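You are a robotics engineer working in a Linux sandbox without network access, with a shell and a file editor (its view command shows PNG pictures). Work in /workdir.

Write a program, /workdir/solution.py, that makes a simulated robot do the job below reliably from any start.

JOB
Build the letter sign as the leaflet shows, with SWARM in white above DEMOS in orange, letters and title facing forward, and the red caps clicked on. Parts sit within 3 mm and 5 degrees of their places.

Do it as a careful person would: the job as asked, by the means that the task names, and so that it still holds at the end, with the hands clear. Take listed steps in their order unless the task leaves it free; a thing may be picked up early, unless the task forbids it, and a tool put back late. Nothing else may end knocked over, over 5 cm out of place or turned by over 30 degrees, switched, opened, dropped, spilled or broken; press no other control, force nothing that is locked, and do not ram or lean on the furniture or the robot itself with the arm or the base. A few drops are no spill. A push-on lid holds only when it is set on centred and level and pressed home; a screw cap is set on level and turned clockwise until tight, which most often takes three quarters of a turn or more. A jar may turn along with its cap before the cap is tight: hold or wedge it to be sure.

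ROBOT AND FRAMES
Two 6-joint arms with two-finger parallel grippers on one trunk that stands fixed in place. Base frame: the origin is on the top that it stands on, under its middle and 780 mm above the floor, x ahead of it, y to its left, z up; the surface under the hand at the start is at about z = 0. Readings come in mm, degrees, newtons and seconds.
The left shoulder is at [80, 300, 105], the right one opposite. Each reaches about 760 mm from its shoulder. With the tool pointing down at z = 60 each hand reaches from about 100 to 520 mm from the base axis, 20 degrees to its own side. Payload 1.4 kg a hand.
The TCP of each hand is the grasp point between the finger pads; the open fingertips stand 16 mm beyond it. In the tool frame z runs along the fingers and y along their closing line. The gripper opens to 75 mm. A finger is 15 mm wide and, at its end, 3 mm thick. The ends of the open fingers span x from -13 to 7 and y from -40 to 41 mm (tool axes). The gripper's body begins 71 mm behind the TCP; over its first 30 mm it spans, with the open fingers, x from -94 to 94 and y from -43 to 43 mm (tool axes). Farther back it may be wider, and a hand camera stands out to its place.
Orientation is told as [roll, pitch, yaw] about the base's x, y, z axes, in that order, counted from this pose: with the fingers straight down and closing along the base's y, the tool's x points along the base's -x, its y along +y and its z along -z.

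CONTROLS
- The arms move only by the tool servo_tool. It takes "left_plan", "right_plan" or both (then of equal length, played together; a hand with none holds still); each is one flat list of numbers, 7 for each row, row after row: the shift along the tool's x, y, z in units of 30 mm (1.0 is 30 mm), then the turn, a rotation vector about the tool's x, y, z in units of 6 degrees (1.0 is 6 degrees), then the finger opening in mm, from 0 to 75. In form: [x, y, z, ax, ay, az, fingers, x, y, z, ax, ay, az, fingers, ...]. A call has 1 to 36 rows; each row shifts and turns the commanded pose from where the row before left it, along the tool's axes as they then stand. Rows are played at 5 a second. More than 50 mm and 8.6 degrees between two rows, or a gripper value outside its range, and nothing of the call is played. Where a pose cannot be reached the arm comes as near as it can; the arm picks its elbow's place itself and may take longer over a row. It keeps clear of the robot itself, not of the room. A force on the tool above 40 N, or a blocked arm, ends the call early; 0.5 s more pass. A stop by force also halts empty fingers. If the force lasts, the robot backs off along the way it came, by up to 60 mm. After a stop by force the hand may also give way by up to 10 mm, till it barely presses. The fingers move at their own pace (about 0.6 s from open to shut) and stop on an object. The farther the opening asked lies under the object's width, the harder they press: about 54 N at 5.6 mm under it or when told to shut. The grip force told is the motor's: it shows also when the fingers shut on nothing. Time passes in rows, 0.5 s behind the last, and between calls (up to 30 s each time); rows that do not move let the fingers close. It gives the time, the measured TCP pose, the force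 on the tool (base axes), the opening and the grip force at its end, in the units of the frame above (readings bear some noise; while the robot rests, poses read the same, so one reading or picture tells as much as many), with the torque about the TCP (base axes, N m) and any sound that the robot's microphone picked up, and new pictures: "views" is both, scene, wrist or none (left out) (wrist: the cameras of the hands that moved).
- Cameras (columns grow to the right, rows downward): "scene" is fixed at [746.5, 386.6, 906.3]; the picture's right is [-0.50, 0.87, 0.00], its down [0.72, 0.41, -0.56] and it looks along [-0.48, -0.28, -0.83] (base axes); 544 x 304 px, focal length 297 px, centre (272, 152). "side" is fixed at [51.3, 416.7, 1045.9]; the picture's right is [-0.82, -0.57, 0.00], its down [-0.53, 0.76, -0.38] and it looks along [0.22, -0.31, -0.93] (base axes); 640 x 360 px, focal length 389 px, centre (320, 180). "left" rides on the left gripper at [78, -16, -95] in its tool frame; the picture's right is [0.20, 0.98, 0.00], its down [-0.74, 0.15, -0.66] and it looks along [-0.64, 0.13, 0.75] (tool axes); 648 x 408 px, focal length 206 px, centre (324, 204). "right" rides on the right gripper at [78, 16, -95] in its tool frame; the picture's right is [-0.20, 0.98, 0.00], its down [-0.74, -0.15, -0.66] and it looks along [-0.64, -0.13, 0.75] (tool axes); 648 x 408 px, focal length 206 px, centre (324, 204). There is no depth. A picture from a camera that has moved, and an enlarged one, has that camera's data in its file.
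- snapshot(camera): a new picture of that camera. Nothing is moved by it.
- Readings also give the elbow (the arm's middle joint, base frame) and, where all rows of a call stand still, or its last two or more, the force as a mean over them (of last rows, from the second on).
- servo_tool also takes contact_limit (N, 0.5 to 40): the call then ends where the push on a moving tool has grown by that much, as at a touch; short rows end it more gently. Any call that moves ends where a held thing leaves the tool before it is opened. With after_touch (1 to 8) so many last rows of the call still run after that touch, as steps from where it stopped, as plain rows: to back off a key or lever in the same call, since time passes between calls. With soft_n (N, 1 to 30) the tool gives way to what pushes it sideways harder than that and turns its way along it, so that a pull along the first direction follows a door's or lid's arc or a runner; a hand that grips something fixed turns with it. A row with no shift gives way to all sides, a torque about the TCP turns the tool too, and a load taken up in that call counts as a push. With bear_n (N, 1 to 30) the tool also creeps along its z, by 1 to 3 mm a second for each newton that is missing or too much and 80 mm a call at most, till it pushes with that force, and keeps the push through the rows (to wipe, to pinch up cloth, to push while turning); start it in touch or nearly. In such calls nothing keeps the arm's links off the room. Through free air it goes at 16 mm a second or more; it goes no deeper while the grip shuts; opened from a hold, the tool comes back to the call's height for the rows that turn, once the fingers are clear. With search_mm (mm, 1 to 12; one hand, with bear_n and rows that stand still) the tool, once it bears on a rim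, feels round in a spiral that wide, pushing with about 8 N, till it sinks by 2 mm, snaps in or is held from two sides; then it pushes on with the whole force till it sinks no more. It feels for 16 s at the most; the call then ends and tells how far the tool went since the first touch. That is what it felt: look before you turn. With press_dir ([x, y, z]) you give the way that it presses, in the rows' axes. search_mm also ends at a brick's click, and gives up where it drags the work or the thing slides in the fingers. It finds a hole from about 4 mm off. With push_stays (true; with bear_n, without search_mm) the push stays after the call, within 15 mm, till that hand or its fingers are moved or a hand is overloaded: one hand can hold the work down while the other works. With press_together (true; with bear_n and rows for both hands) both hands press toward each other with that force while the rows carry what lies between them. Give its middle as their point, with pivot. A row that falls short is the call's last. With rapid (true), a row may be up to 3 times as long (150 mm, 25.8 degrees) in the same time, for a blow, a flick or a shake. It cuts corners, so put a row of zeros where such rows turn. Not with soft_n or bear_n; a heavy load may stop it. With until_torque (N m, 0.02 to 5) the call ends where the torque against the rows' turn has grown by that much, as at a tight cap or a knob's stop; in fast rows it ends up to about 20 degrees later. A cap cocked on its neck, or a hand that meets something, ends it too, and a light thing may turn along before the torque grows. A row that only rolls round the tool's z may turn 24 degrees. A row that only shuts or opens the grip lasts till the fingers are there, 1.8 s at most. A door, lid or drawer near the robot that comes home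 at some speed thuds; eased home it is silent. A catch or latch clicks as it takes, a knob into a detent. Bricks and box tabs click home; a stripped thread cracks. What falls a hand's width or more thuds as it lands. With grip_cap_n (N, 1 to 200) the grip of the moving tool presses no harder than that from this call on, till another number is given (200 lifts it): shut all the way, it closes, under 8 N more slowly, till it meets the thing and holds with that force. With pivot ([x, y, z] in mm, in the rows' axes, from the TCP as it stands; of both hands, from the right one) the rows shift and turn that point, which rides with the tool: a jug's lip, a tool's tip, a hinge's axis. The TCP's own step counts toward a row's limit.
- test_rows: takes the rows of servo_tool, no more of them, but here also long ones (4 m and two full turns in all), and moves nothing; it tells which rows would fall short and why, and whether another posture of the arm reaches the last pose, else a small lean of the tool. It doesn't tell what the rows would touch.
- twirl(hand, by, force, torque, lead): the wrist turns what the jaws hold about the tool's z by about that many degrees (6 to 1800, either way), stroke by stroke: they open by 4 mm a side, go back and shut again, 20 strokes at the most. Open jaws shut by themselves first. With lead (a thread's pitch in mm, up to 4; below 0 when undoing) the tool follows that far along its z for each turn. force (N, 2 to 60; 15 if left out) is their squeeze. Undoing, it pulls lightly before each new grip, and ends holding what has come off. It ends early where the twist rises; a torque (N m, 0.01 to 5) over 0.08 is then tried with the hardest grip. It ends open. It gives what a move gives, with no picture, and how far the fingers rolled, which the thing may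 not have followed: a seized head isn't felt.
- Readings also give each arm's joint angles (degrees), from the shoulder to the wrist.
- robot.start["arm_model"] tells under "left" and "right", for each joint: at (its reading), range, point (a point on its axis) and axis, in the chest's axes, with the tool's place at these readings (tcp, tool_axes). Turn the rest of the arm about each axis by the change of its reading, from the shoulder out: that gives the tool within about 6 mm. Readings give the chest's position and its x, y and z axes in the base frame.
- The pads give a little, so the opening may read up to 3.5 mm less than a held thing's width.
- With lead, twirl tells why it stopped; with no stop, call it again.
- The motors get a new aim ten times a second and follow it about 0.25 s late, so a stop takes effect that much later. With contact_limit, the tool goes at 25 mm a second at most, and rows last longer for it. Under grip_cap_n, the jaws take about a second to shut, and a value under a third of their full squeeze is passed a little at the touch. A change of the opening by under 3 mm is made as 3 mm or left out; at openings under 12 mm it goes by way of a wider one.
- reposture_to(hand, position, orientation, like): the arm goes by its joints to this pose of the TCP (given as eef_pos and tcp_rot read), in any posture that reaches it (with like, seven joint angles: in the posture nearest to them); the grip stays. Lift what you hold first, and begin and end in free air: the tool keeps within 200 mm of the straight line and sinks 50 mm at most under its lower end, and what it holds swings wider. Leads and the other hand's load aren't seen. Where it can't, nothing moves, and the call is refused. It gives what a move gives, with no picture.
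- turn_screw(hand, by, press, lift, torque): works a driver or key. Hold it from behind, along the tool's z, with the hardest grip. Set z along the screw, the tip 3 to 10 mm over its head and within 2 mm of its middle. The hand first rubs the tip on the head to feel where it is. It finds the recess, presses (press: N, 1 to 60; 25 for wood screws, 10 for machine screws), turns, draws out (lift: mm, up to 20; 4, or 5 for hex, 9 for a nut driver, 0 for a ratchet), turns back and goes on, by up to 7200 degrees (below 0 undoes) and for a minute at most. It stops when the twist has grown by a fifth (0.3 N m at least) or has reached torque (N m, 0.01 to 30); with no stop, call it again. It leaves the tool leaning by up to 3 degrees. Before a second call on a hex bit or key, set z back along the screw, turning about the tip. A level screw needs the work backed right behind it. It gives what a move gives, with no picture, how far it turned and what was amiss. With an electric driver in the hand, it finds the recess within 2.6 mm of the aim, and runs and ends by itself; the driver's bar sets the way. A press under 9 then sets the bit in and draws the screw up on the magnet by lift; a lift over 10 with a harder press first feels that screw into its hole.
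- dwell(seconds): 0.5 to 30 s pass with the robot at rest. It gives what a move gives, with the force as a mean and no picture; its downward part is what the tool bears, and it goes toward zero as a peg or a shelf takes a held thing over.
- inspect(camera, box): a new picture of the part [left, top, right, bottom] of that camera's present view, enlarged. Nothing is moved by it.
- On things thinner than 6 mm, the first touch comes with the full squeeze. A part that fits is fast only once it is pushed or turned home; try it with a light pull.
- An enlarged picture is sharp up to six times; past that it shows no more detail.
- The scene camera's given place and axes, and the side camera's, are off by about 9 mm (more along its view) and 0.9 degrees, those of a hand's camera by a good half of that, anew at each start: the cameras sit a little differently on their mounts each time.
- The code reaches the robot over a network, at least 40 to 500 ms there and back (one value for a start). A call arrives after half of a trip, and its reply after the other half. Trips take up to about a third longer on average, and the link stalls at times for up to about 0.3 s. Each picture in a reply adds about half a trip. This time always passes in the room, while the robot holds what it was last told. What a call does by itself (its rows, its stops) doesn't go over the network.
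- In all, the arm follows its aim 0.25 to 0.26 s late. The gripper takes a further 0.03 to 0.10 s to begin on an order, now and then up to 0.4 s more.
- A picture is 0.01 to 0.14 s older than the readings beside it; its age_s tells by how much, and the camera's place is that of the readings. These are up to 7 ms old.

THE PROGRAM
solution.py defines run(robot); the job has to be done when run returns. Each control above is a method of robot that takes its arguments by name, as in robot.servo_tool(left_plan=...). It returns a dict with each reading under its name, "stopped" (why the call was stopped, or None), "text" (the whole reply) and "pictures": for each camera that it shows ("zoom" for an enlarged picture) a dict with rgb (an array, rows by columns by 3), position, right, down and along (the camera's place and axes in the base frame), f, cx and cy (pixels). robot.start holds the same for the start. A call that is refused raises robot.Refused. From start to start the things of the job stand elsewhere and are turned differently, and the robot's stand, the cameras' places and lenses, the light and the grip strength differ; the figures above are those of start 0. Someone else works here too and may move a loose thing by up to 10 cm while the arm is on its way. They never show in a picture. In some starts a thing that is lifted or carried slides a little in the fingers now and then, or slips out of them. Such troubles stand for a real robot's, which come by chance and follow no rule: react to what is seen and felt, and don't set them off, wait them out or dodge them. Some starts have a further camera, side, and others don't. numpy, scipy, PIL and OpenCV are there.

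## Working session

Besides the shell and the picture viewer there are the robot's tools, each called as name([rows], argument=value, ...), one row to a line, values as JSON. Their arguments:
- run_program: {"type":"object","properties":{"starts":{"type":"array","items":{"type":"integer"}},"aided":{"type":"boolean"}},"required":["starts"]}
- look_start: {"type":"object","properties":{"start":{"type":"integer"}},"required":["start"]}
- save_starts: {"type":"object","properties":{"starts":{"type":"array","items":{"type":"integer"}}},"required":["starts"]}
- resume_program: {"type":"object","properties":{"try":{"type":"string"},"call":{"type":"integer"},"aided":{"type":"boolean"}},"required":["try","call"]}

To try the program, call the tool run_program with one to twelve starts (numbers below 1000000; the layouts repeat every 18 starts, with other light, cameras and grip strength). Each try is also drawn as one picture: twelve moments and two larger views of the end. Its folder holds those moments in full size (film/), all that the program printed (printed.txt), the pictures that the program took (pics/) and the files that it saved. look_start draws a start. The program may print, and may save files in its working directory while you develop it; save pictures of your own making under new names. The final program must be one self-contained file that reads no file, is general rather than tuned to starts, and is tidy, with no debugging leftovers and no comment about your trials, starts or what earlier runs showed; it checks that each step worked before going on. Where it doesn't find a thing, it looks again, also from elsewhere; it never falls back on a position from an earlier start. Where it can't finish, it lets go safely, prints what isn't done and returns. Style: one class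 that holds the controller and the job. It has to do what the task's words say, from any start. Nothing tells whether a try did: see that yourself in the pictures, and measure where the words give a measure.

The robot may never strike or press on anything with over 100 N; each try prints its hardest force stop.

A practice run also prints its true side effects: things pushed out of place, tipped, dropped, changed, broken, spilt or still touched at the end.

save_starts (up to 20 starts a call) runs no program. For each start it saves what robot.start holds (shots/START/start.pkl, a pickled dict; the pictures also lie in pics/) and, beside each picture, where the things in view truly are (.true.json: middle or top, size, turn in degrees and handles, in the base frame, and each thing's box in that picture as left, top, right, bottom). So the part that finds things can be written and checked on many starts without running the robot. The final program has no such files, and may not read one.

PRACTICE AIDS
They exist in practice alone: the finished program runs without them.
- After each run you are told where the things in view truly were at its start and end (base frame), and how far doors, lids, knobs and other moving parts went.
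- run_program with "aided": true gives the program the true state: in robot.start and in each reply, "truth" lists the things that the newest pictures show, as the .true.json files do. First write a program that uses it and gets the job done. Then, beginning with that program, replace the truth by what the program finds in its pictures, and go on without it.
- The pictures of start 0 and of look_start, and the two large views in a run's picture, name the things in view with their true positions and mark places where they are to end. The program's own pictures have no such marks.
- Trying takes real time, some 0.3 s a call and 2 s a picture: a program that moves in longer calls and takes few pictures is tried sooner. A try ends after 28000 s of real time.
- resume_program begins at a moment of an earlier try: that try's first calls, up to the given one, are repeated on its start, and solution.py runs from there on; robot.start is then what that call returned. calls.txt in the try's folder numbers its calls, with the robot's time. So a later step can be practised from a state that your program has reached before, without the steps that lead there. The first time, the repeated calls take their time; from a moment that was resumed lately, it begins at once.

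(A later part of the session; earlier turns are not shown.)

View /workdir/v/side0.png

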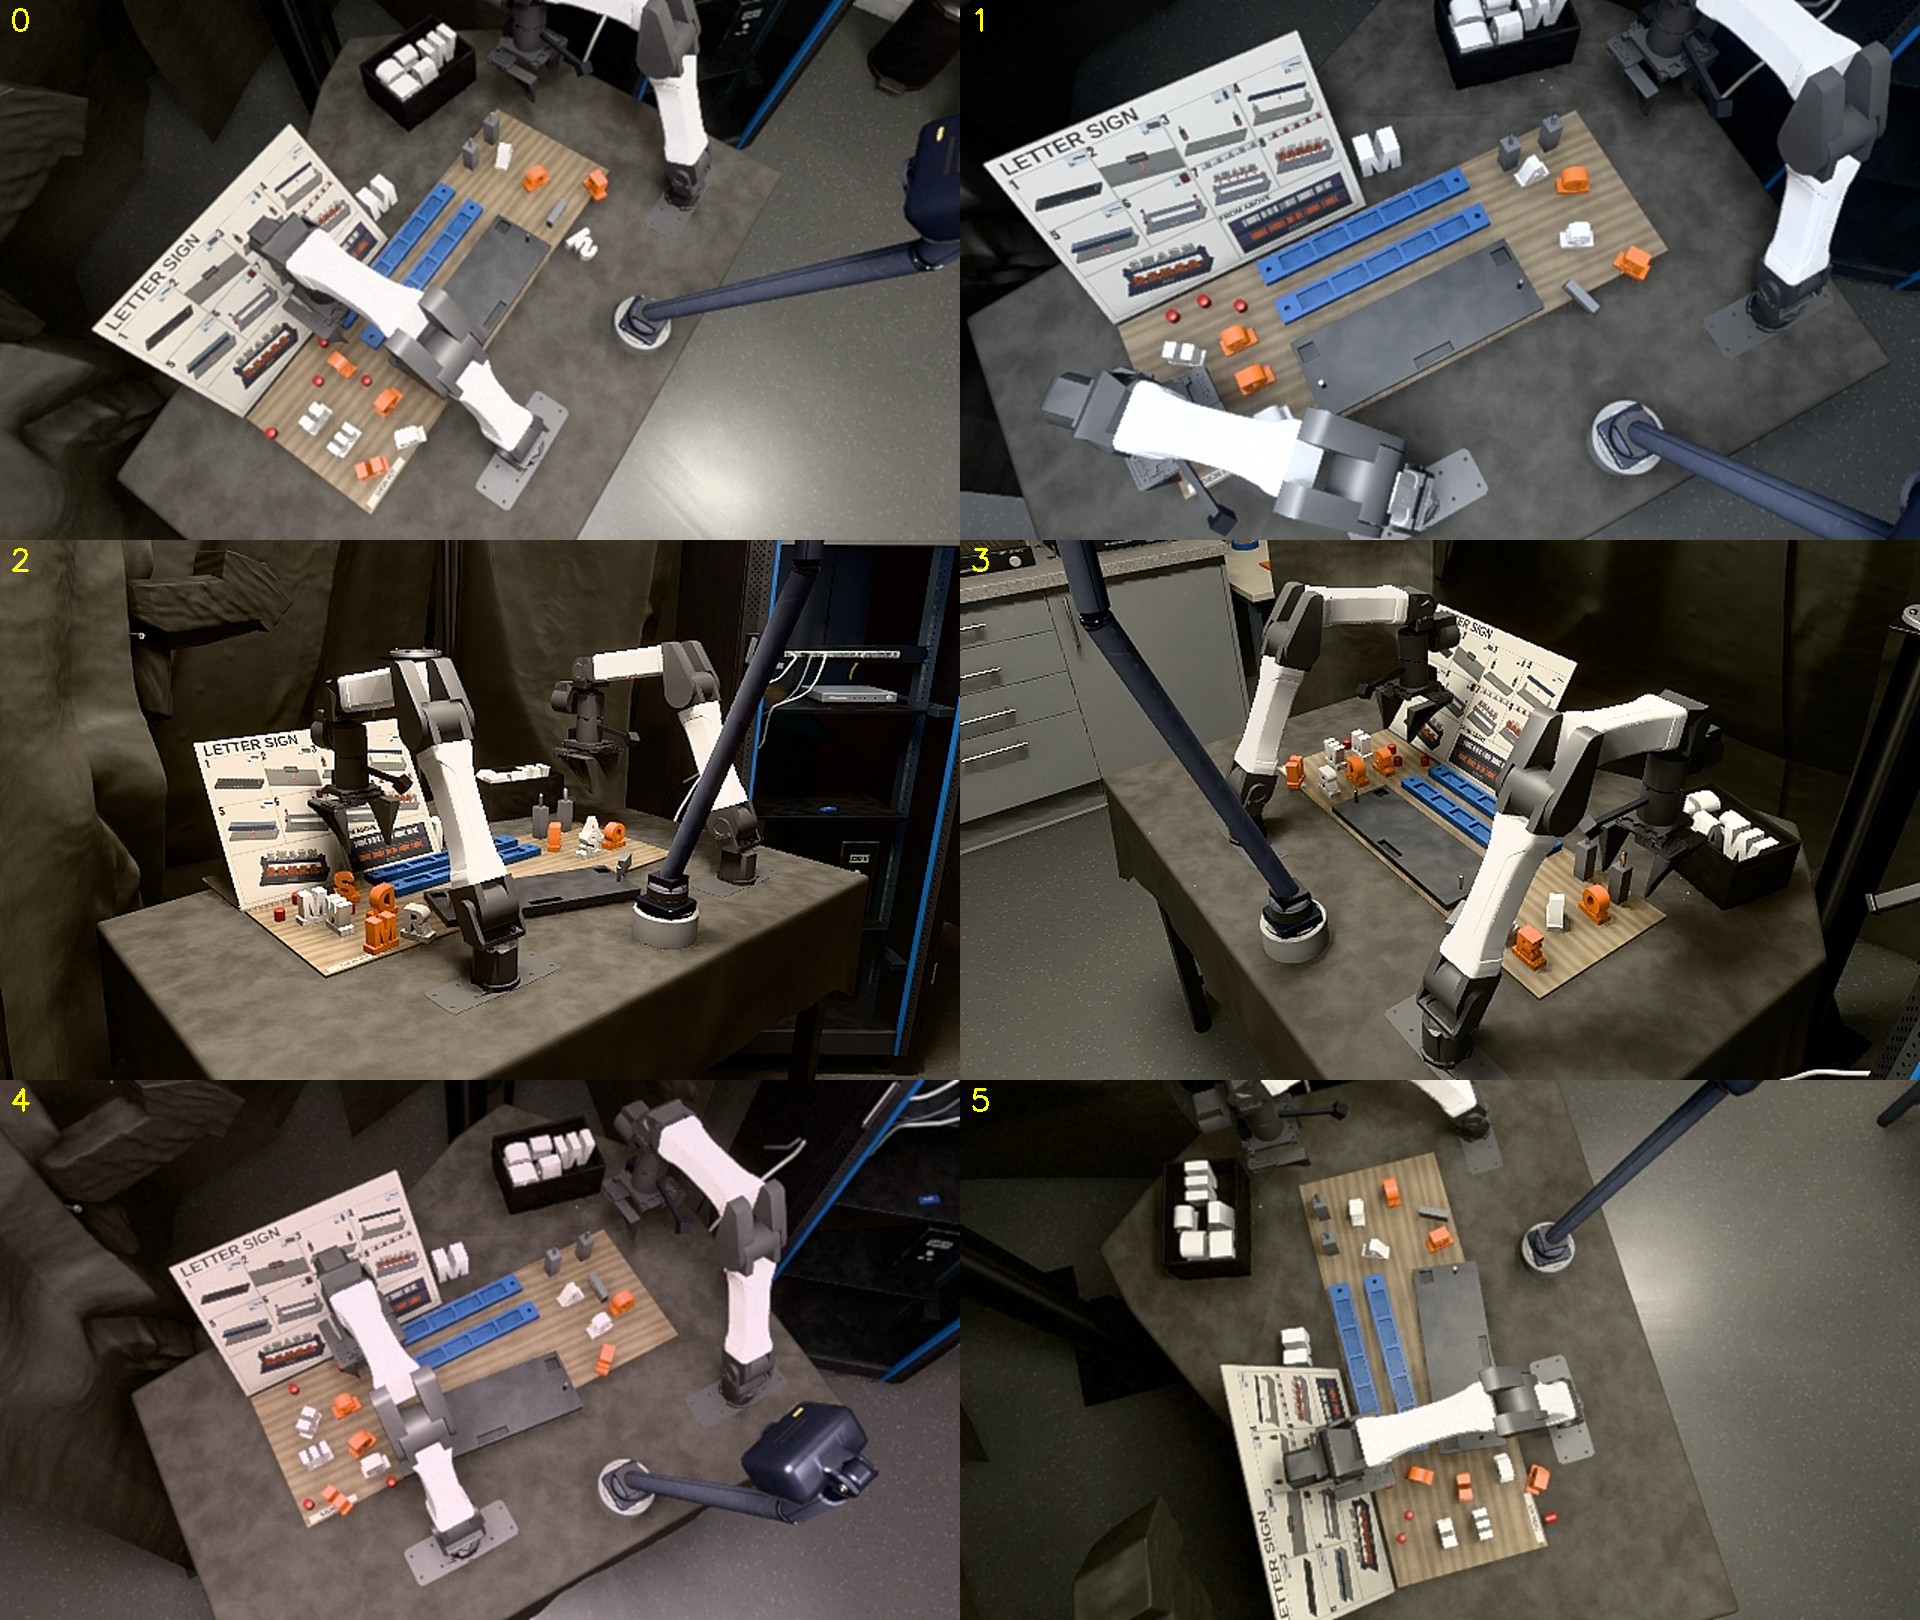

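View /workdir/v/side1.png

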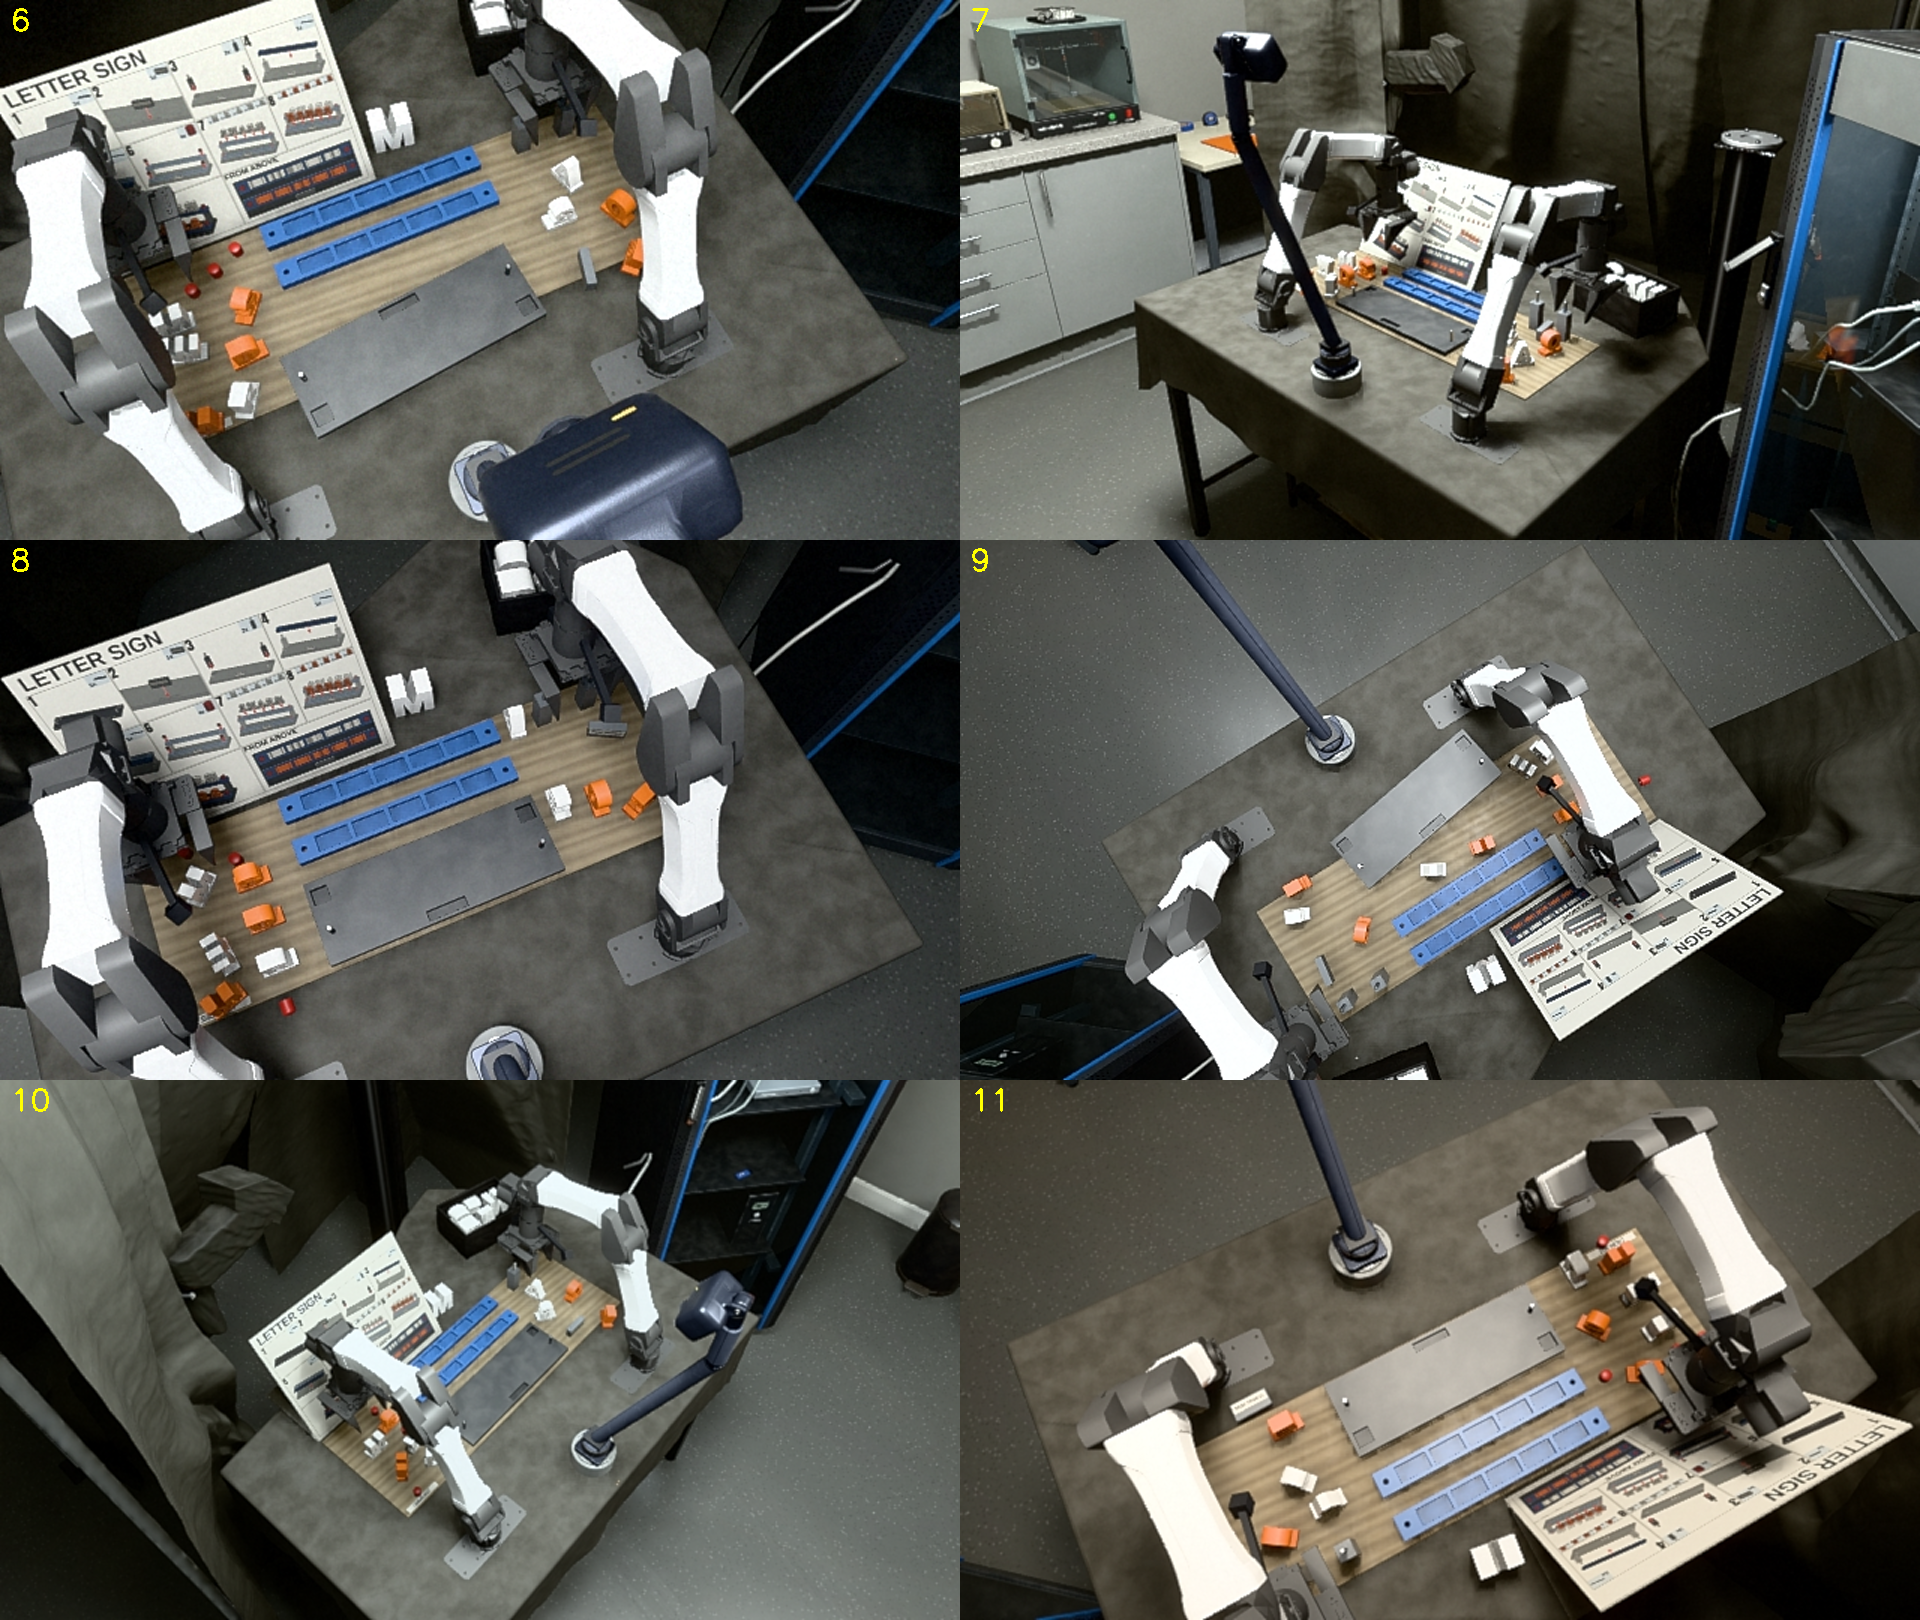

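View /workdir/v/side2.png

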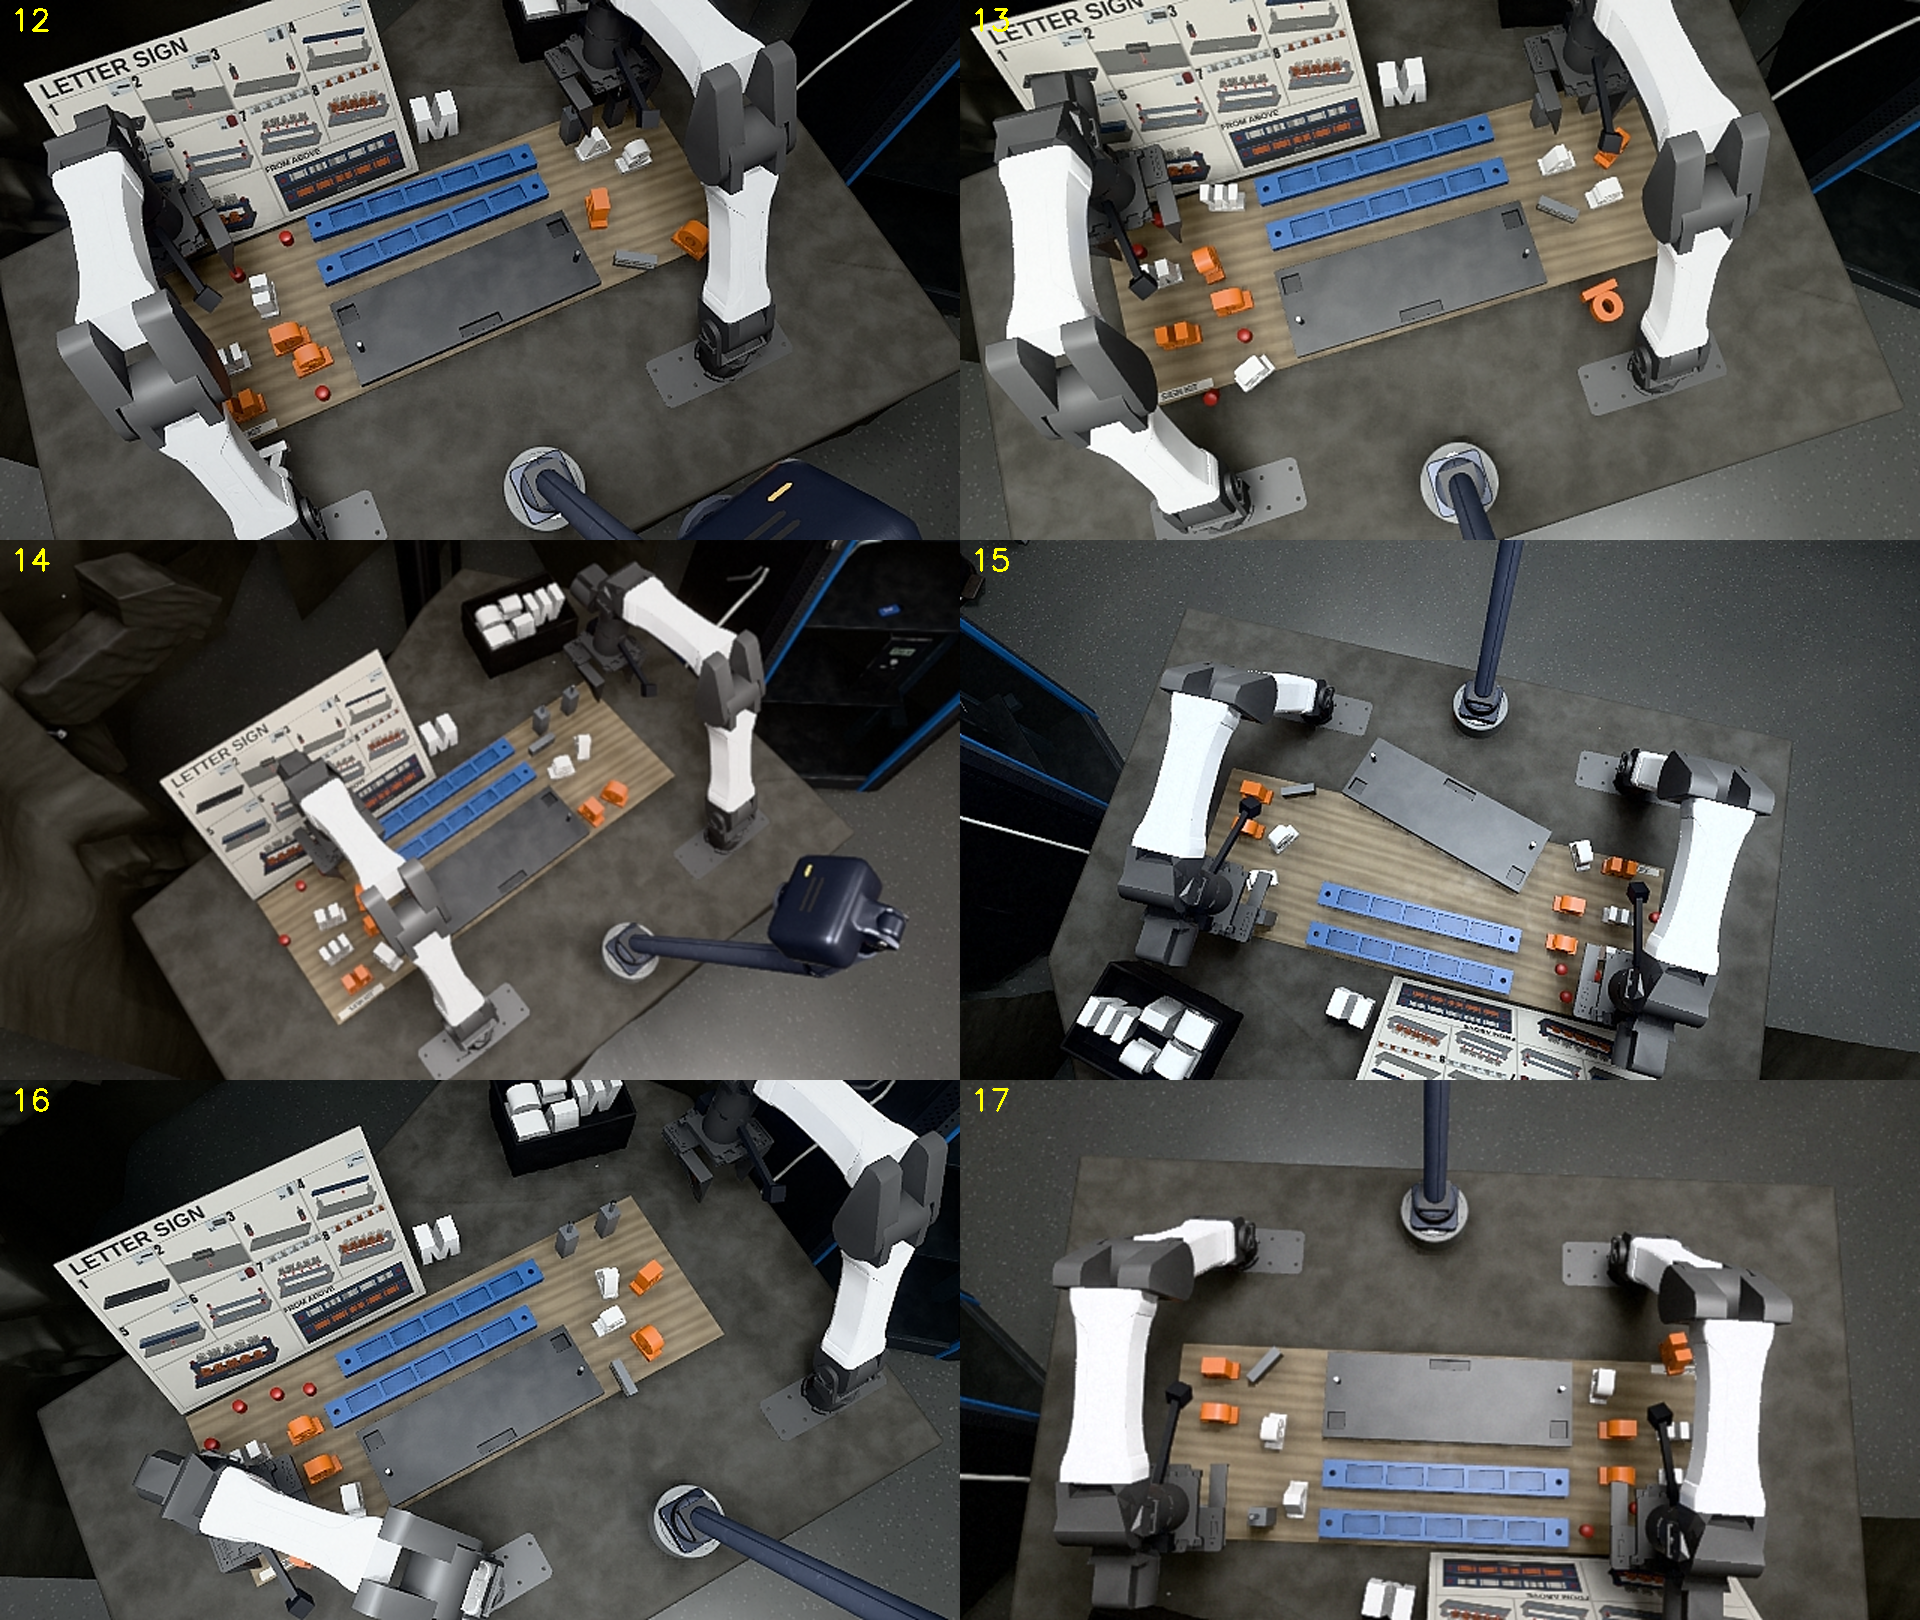

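```bash
cd /workdir; cat > solution.py <<'E'
import numpy as np, cv2, pickle
def run(robot):
    print([a for a in dir(robot) if not a.startswith('_')])
    boxes=[[10,15,290,220],[20,70,130,160],[90,50,200,140],[150,20,260,110],[40,120,150,215],[100,90,210,180],[170,70,280,170],[200,100,420,280],[330,60,480,210],[100,180,230,280]]
    for i,b in enumerate(boxes):
        r=robot.inspect(camera='side',box=b)
        p=r['pictures']['zoom']
        print(r['text'],{k:(v.shape if k=='rgb' else v) for k,v in p.items()})
    r=robot.snapshot(camera='left'); print(r['text'], r.keys())
    r=robot.inspect(camera='left',box=[200,100,400,300]); print(r['text'], r.keys(),{k:(v.shape if k=='rgb' else v) for k,v in r['pictures']['zoom'].items()})
    r=robot.inspect(camera='left',box=[0,0,648,408]); print(r['text'], r.keys(),{k:(v.shape if k=='rgb' else v) for k,v in r['pictures']['zoom'].items()})
    r=robot.dwell(seconds=1); print(r)
E
```

```text
(no output)
```

run_program(starts=[1], aided=true)

```text
start 1: the program ran to its end; ended at 3 s after 14 calls; force stops 0; side effects: none; picture: runs/002_start1/film.png
truly, at the start (base frame, mm): sign base middle [281.0, 182.0, 28.0], turned -90.0 degrees; title block middle [208.0, -53.0, 20.0], turned -162.0 degrees; letter rail middle [394.0, 182.0, 14.0], turned -90.0 degrees; letter rail middle [463.0, 182.0, 14.0], turned -90.0 degrees; square riser middle [457.0, -68.0, 55.0], turned -90.0 degrees; square riser middle [457.0, -143.0, 55.0], turned -90.0 degrees; sign letter s middle [291.0, -97.0, 32.0], turned 65.0 degrees; sign letter w middle [317.0, 512.0, 32.0], turned -90.0 degrees; sign letter a middle [419.0, -91.0, 32.0], turned -89.0 degrees; sign letter r middle [252.0, 427.0, 32.0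], turned -90.0 degrees; sign letter m middle [396.0, 503.0, 32.0], turned -124.0 degrees; sign letter d middle [317.0, 427.0, 32.0], turned -90.0 degrees; sign letter e middle [215.0, -149.0, 32.0], turned 33.0 degrees; sign letter m middle [252.0, 512.0, 32.0], turned -90.0 degrees; sign letter o middle [373.0, -139.0, 32.0], turned -113.0 degrees; sign letter s middle [382.0, 427.0, 32.0], turned -90.0 degrees
truly, at the end (base frame, mm): sign base middle [281.0, 182.0, 28.0], turned -90.0 degrees; title block middle [208.0, -53.0, 20.0], turned -162.0 degrees; letter rail middle [394.0, 182.0, 14.0], turned -90.0 degrees; letter rail middle [463.0, 182.0, 14.0], turned -90.0 degrees; square riser middle [457.0, -68.0, 55.0], turned -90.0 degrees; square riser middle [457.0, -143.0, 55.0], turned -90.0 degrees; sign letter s middle [291.0, -97.0, 32.0], turned 65.0 degrees; sign letter w middle [317.0, 512.0, 32.0], turned -90.0 degrees; sign letter a middle [419.0, -91.0, 32.0], turned -89.0 degrees; sign letter r middle [252.0, 427.0, 32.0], turned -90.0 degrees; sign letter m middle [396.0, 503.0, 32.0], turned -124.0 degrees; sign letter d middle [317.0, 427.0, 32.0], turned -90.0 degrees; sign letter e middle [215.0, -149.0, 32.0], turned 33.0 degrees; sign letter m middle [252.0, 512.0, 32.0], turned -90.0 degrees; sign letter o middle [373.0, -139.0, 32.0], turned -113.0 degrees; sign letter s middle [382.0, 427.0, 32.0], turned -90.0 degrees
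pening': 75.0, 'right_finger_force': 0.0, 'right_joint angles': [0.4, 25.9, 0.0, 73.0, 82.8, 89.5, 0.9], 'right_elbow': [196.1, -298.9, 342.1], 'chest position': [-0.0, -0.3, 104.9], 'chest axes': [[1.0, 0.0, 0.0], [0.0, 1.0, 0.0], [0.0, 0.0, 1.0]], 'truth': [{'name': 'sign base', 'centre': [281.0, 182.0, 28.0], 'size': [360.0, 125.0, 44.0], 'yaw': -90.0, 'tilt': 0, 'foot_top_z': [6.0, 50.0]}, {'name': 'title block', 'centre': [208.0, -53.0, 20.0], 'size': [58.0, 14.0, 28.0], 'yaw': -162.0, 'tilt': 12, 'foot_top_z': [0.0, 39.0]}, {'name': 'letter rail', 'centre': [394.0, 182.0, 14.0], 'size': [350.0, 38.0, 16.0], 'yaw': -90.0, 'tilt': 0, 'foot_top_z': [6.0, 22.0]}, {'name': 'letter rail', 'centre': [463.0, 182.0, 14.0], 'size': [350.0, 38.0, 16.0], 'yaw': -90.0, 'tilt': 0, 'foot_top_z': [6.0, 22.0]}, {'name': 'square riser', 'centre': [457.0, -68.0, 55.0], 'size': [24.0, 24.0, 98.0], 'yaw': -90.0, 'tilt': 0, 'foot_top_z': [6.0, 104.0]}, {'name': 'square riser', 'centre': [457.0, -143.0, 55.0], 'size': [24.0, 24.0, 98.0], 'yaw': -90.0, 'tilt': 0, 'foot_top_z': [6.0, 104.0]}, {'name': 'sign letter s', 'centre': [291.0, -97.0, 32.0], 'size': [50.0, 24.0, 52.0], 'yaw': 65.0, 'tilt': 0, 'foot_top_z': [6.0, 58.0]}, {'name': 'sign letter w', 'centre': [317.0, 512.0, 32.0], 'size': [50.0, 24.0, 52.0], 'yaw': -90.0, 'tilt': 0, 'foot_top_z': [6.0, 58.0]}, {'name': 'sign letter a', 'centre': [419.0, -91.0, 32.0], 'size': [50.0, 24.0, 52.0], 'yaw': -89.0, 'tilt': 0, 'foot_top_z': [6.0, 58.0]}, {'name': 'sign letter r', 'centre': [252.0, 427.0, 32.0], 'size': [50.0, 24.0, 52.0], 'yaw': -90.0, 'tilt': 0, 'foot_top_z': [6.0, 58.0]}, {'name': 'sign letter m', 'centre': [396.0, 503.0, 32.0], 'size': [50.0, 24.0, 52.0], 'yaw': -124.0, 'tilt': 0, 'foot_top_z': [6.0, 58.0]}, {'name': 'sign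 letter d', 'centre': [317.0, 427.0, 32.0], 'size': [50.0, 24.0, 52.0], 'yaw': -90.0, 'tilt': 0, 'foot_top_z': [6.0, 58.0]}, {'name': 'sign letter e', 'centre': [215.0, -149.0, 32.0], 'size': [50.0, 24.0, 52.0], 'yaw': 33.0, 'tilt': 0, 'foot_top_z': [6.0, 58.0]}, {'name': 'sign letter m', 'centre': [252.0, 512.0, 32.0], 'size': [50.0, 24.0, 52.0], 'yaw': -90.0, 'tilt': 0, 'foot_top_z': [6.0, 58.0]}, {'name': 'sign letter o', 'centre': [373.0, -139.0, 32.0], 'size': [50.0, 24.0, 52.0], 'yaw': -113.0, 'tilt': 0, 'foot_top_z': [6.0, 58.0]}, {'name': 'sign letter s', 'centre': [382.0, 427.0, 32.0], 'size': [50.0, 24.0, 52.0], 'yaw': -90.0, 'tilt': 0, 'foot_top_z': [6.0, 58.0]}], 'pictures': {}}
```

```bash
cd /workdir; ls -R runs/002_start1; cut -c1-600 runs/002_start1/printed.txt | head -60; cat runs/002_start1/calls.txt
```

```text
runs/002_start1:
calls.txt
film
film.png
pics
printed.txt
solution.py

runs/002_start1/film:
00_0s.png
01_0s.png
02_0s.png
03_0s.png
04_0s.png
05_0s.png
06_3s.png
07_3s.png
08_3s.png
09_3s.png
10_3s.png
11_3s.png

runs/002_start1/pics:
000_left.json
000_left.png
000_right.json
000_right.png
000_scene.json
000_scene.png
000_side.json
000_side.png
001_zoom.json
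001_zoom.png
002_zoom.json
002_zoom.png
003_zoom.json
003_zoom.png
004_zoom.json
004_zoom.png
005_zoom.json
005_zoom.png
006_zoom.json
006_zoom.png
007_zoom.json
007_zoom.png
008_zoom.json
008_zoom.png
009_zoom.json
009_zoom.png
010_zoom.json
010_zoom.png
011_left.json
011_left.png
012_zoom.json
012_zoom.png
013_zoom.json
013_zoom.png
['Refused', 'start']
1.76 times; it has an f, cx and cy of its own {'position': array([  20.8,  273.7, 1081.2]), 'right': array([-0.4679, -0.8838,  0.    ]), 'down': array([-0.8321,  0.4406, -0.3368]), 'along': array([ 0.2977, -0.1576, -0.9416]), 'f': 868.5, 'cx': 562.0, 'cy': 289.8, 'age_s': 0.1, 'rgb': (360, 640, 3)}
4.00 times; it has an f, cx and cy of its own {'position': array([  20.8,  273.7, 1081.2]), 'right': array([-0.4679, -0.8838,  0.    ]), 'down': array([-0.8321,  0.4406, -0.3368]), 'along': array([ 0.2977, -0.1576, -0.9416]), 'f': 1978.2, 'cx': 1280.0, 'cy': 440.0, 'age_s': 0.086, 'rgb': (360, 640, 3)}
4.00 times; it has an f, cx and cy of its own {'position': array([  20.8,  273.7, 1081.2]), 'right': array([-0.4679, -0.8838,  0.    ]), 'down': array([-0.8321,  0.4406, -0.3368]), 'along': array([ 0.2977, -0.1576, -0.9416]), 'f': 1978.2, 'cx': 1020.0, 'cy': 520.0, 'age_s': 0.109, 'rgb': (360, 640, 3)}
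4.00 times; it has an f, cx and cy of its own {'position': array([  20.8,  273.7, 1081.2]), 'right': array([-0.4679, -0.8838,  0.    ]), 'down': array([-0.8321,  0.4406, -0.3368]), 'along': array([ 0.2977, -0.1576, -0.9416]), 'f': 1978.2, 'cx': 780.0, 'cy': 640.0, 'age_s': 0.076, 'rgb': (360, 640, 3)}
3.79 times; it has an f, cx and cy of its own {'position': array([  20.8,  273.7, 1081.2]), 'right': array([-0.4679, -0.8838,  0.    ]), 'down': array([-0.8321,  0.4406, -0.3368]), 'along': array([ 0.2977, -0.1576, -0.9416]), 'f': 1874.1, 'cx': 1172.6, 'cy': 227.4, 'age_s': 0.119, 'rgb': (360, 640, 3)}
4.00 times; it has an f, cx and cy of its own {'position': array([  20.8,  273.7, 1081.2]), 'right': array([-0.4679, -0.8838,  0.    ]), 'down': array([-0.8321,  0.4406, -0.3368]), 'along': array([ 0.2977, -0.1576, -0.9416]), 'f': 1978.2, 'cx': 980.0, 'cy': 360.0, 'age_s': 0.085, 'rgb': (360, 640, 3)}
3.60 times; it has an f, cx and cy of its own {'position': array([  20.8,  273.7, 1081.2]), 'right': array([-0.4679, -0.8838,  0.    ]), 'down': array([-0.8321,  0.4406, -0.3368]), 'along': array([ 0.2977, -0.1576, -0.9416]), 'f': 1780.4, 'cx': 662.0, 'cy': 396.0, 'age_s': 0.109, 'rgb': (360, 640, 3)}
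2.00 times; it has an f, cx and cy of its own {'position': array([  20.8,  273.7, 1081.2]), 'right': array([-0.4679, -0.8838,  0.    ]), 'down': array([-0.8321,  0.4406, -0.3368]), 'along': array([ 0.2977, -0.1576, -0.9416]), 'f': 989.1, 'cx': 340.0, 'cy': 160.0, 'age_s': 0.075, 'rgb': (360, 640, 3)}
2.40 times; it has an f, cx and cy of its own {'position': array([  20.8,  273.7, 1081.2]), 'right': array([-0.4679, -0.8838,  0.    ]), 'down': array([-0.8321,  0.4406, -0.3368]), 'along': array([ 0.2977, -0.1576, -0.9416]), 'f': 1186.9, 'cx': 116.0, 'cy': 288.0, 'age_s': 0.108, 'rgb': (360, 640, 3)}
3.60 times; it has an f, cx and cy of its own {'position': array([  20.8,  273.7, 1081.2]), 'right': array([-0.4679, -0.8838,  0.    ]), 'down': array([-0.8321,  0.4406, -0.3368]), 'along': array([ 0.2977, -0.1576, -0.9416]), 'f': 1780.4, 'cx': 878.0, 'cy': 0.0, 'age_s': 0.075, 'rgb': (360, 640, 3)}
taken dict_keys(['stopped', 'text', 'taken', 'truth', 'pictures'])
2.04 times; it has an f, cx and cy of its own dict_keys(['stopped', 'text', '2.04 times; it has an f, cx and cy of its own', 'truth', 'pictures']) {'position': array([146.8, 492. , 212.6]), 'right': array([-0.2085,  0.978 ,  0.0092]), 'down': array([0.7392, 0.1514, 0.6562]), 'along': array([ 0.6404,  0.1436, -0.7546]), 'f': 420.7, 'cx': 373.0, 'cy': 212.2, 'age_s': 0.028, 'rgb': (408, 648, 3)}
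1.00 times; it has an f, cx and cy of its own dict_keys(['stopped', 'text', '1.00 times; it has an f, cx and cy of its own', 'truth', 'pictures']) {'position': array([146.8, 492. , 212.6]), 'right': array([-0.2085,  0.978 ,  0.0092]), 'down': array([0.7392, 0.1514, 0.6562]), 'along': array([ 0.6404,  0.1436, -0.7546]), 'f': 206.2, 'cx': 324.0, 'cy': 204.0, 'age_s': 0.038, 'rgb': (408, 648, 3)}
{'stopped': None, 'text': 'time: 2.9\nleft_eef_pos: [224.4, 508.7, 118.2]\nleft_tcp_rot: [0.4, 0.2, 0.4]\nleft_force: [0.0, 0.0, 0.6]\nleft_mean force: [0.08, -0.11, 0.06]\nleft_moment: [-0.01, 0.03, 0.0]\nleft_opening: 75.0\nleft_finger_force: 0.1\nleft_joint angles: [-44.8, 4.9, 0.0, 101.1, 73.9, 90.4, -44.5]\nleft_elbow: [89.7, 330.0, 367.9]\nright_eef_pos: [395.7, -295.2, 124.8]\nright_tcp_rot: [0.5, 1.7, -0.5]\nright_force: [-0.5, -0.3, 0.5]\nright_mean force: [-0.14, 0.14, 0.01]\nright_moment: [-0.01, 0.0, 0.04]\nright_opening: 75.0\nright_finger_force: 0.0\nright_joint angles: [0.4, 25.
1 0.1 s inspect
2 0.2 s inspect
3 0.3 s inspect
4 0.4 s inspect
5 0.5 s inspect
6 0.6 s inspect
7 0.7 s inspect
8 0.8 s inspect
9 0.9 s inspect
10 1.0 s inspect
11 1.1 s snapshot
12 1.2 s inspect
13 1.3 s inspect
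14 2.9 s dwell
```

```bash
cd /workdir; cat > dev/mont.py <<'E'
import sys, cv2, numpy as np
# mont.py out cols scale files...
out,cols,sc=sys.argv[1],int(sys.argv[2]),float(sys.argv[3])
ims=[cv2.imread(f) for f in sys.argv[4:]]
h=max(i.shape[0] for i in ims); w=max(i.shape[1] for i in ims)
res=[]
for f,i in zip(sys.argv[4:],ims):
    c=np.zeros((h,w,3),np.uint8); c[:i.shape[0],:i.shape[1]]=i
    c=cv2.resize(c,None,fx=sc,fy=sc,interpolation=cv2.INTER_CUBIC if sc>1 else cv2.INTER_AREA)
    cv2.putText(c,f.split('/')[-1][:-4],(4,14),0,0.5,(0,255,255),1)
    res.append(c)
while len(res)%cols: res.append(np.zeros_like(res[0]))
cv2.imwrite(out,np.vstack([np.hstack(res[i:i+cols]) for i in range(0,len(res),cols)]))
E
python3 dev/mont.py v/a.png 2 1.5 runs/002_start1/pics/00[2-7]_zoom.png; python3 dev/mont.py v/b.png 2 1.5 runs/002_start1/pics/00[189]_zoom.png runs/002_start1/pics/01[023]_zoom.png
```

```text
(no output)
```

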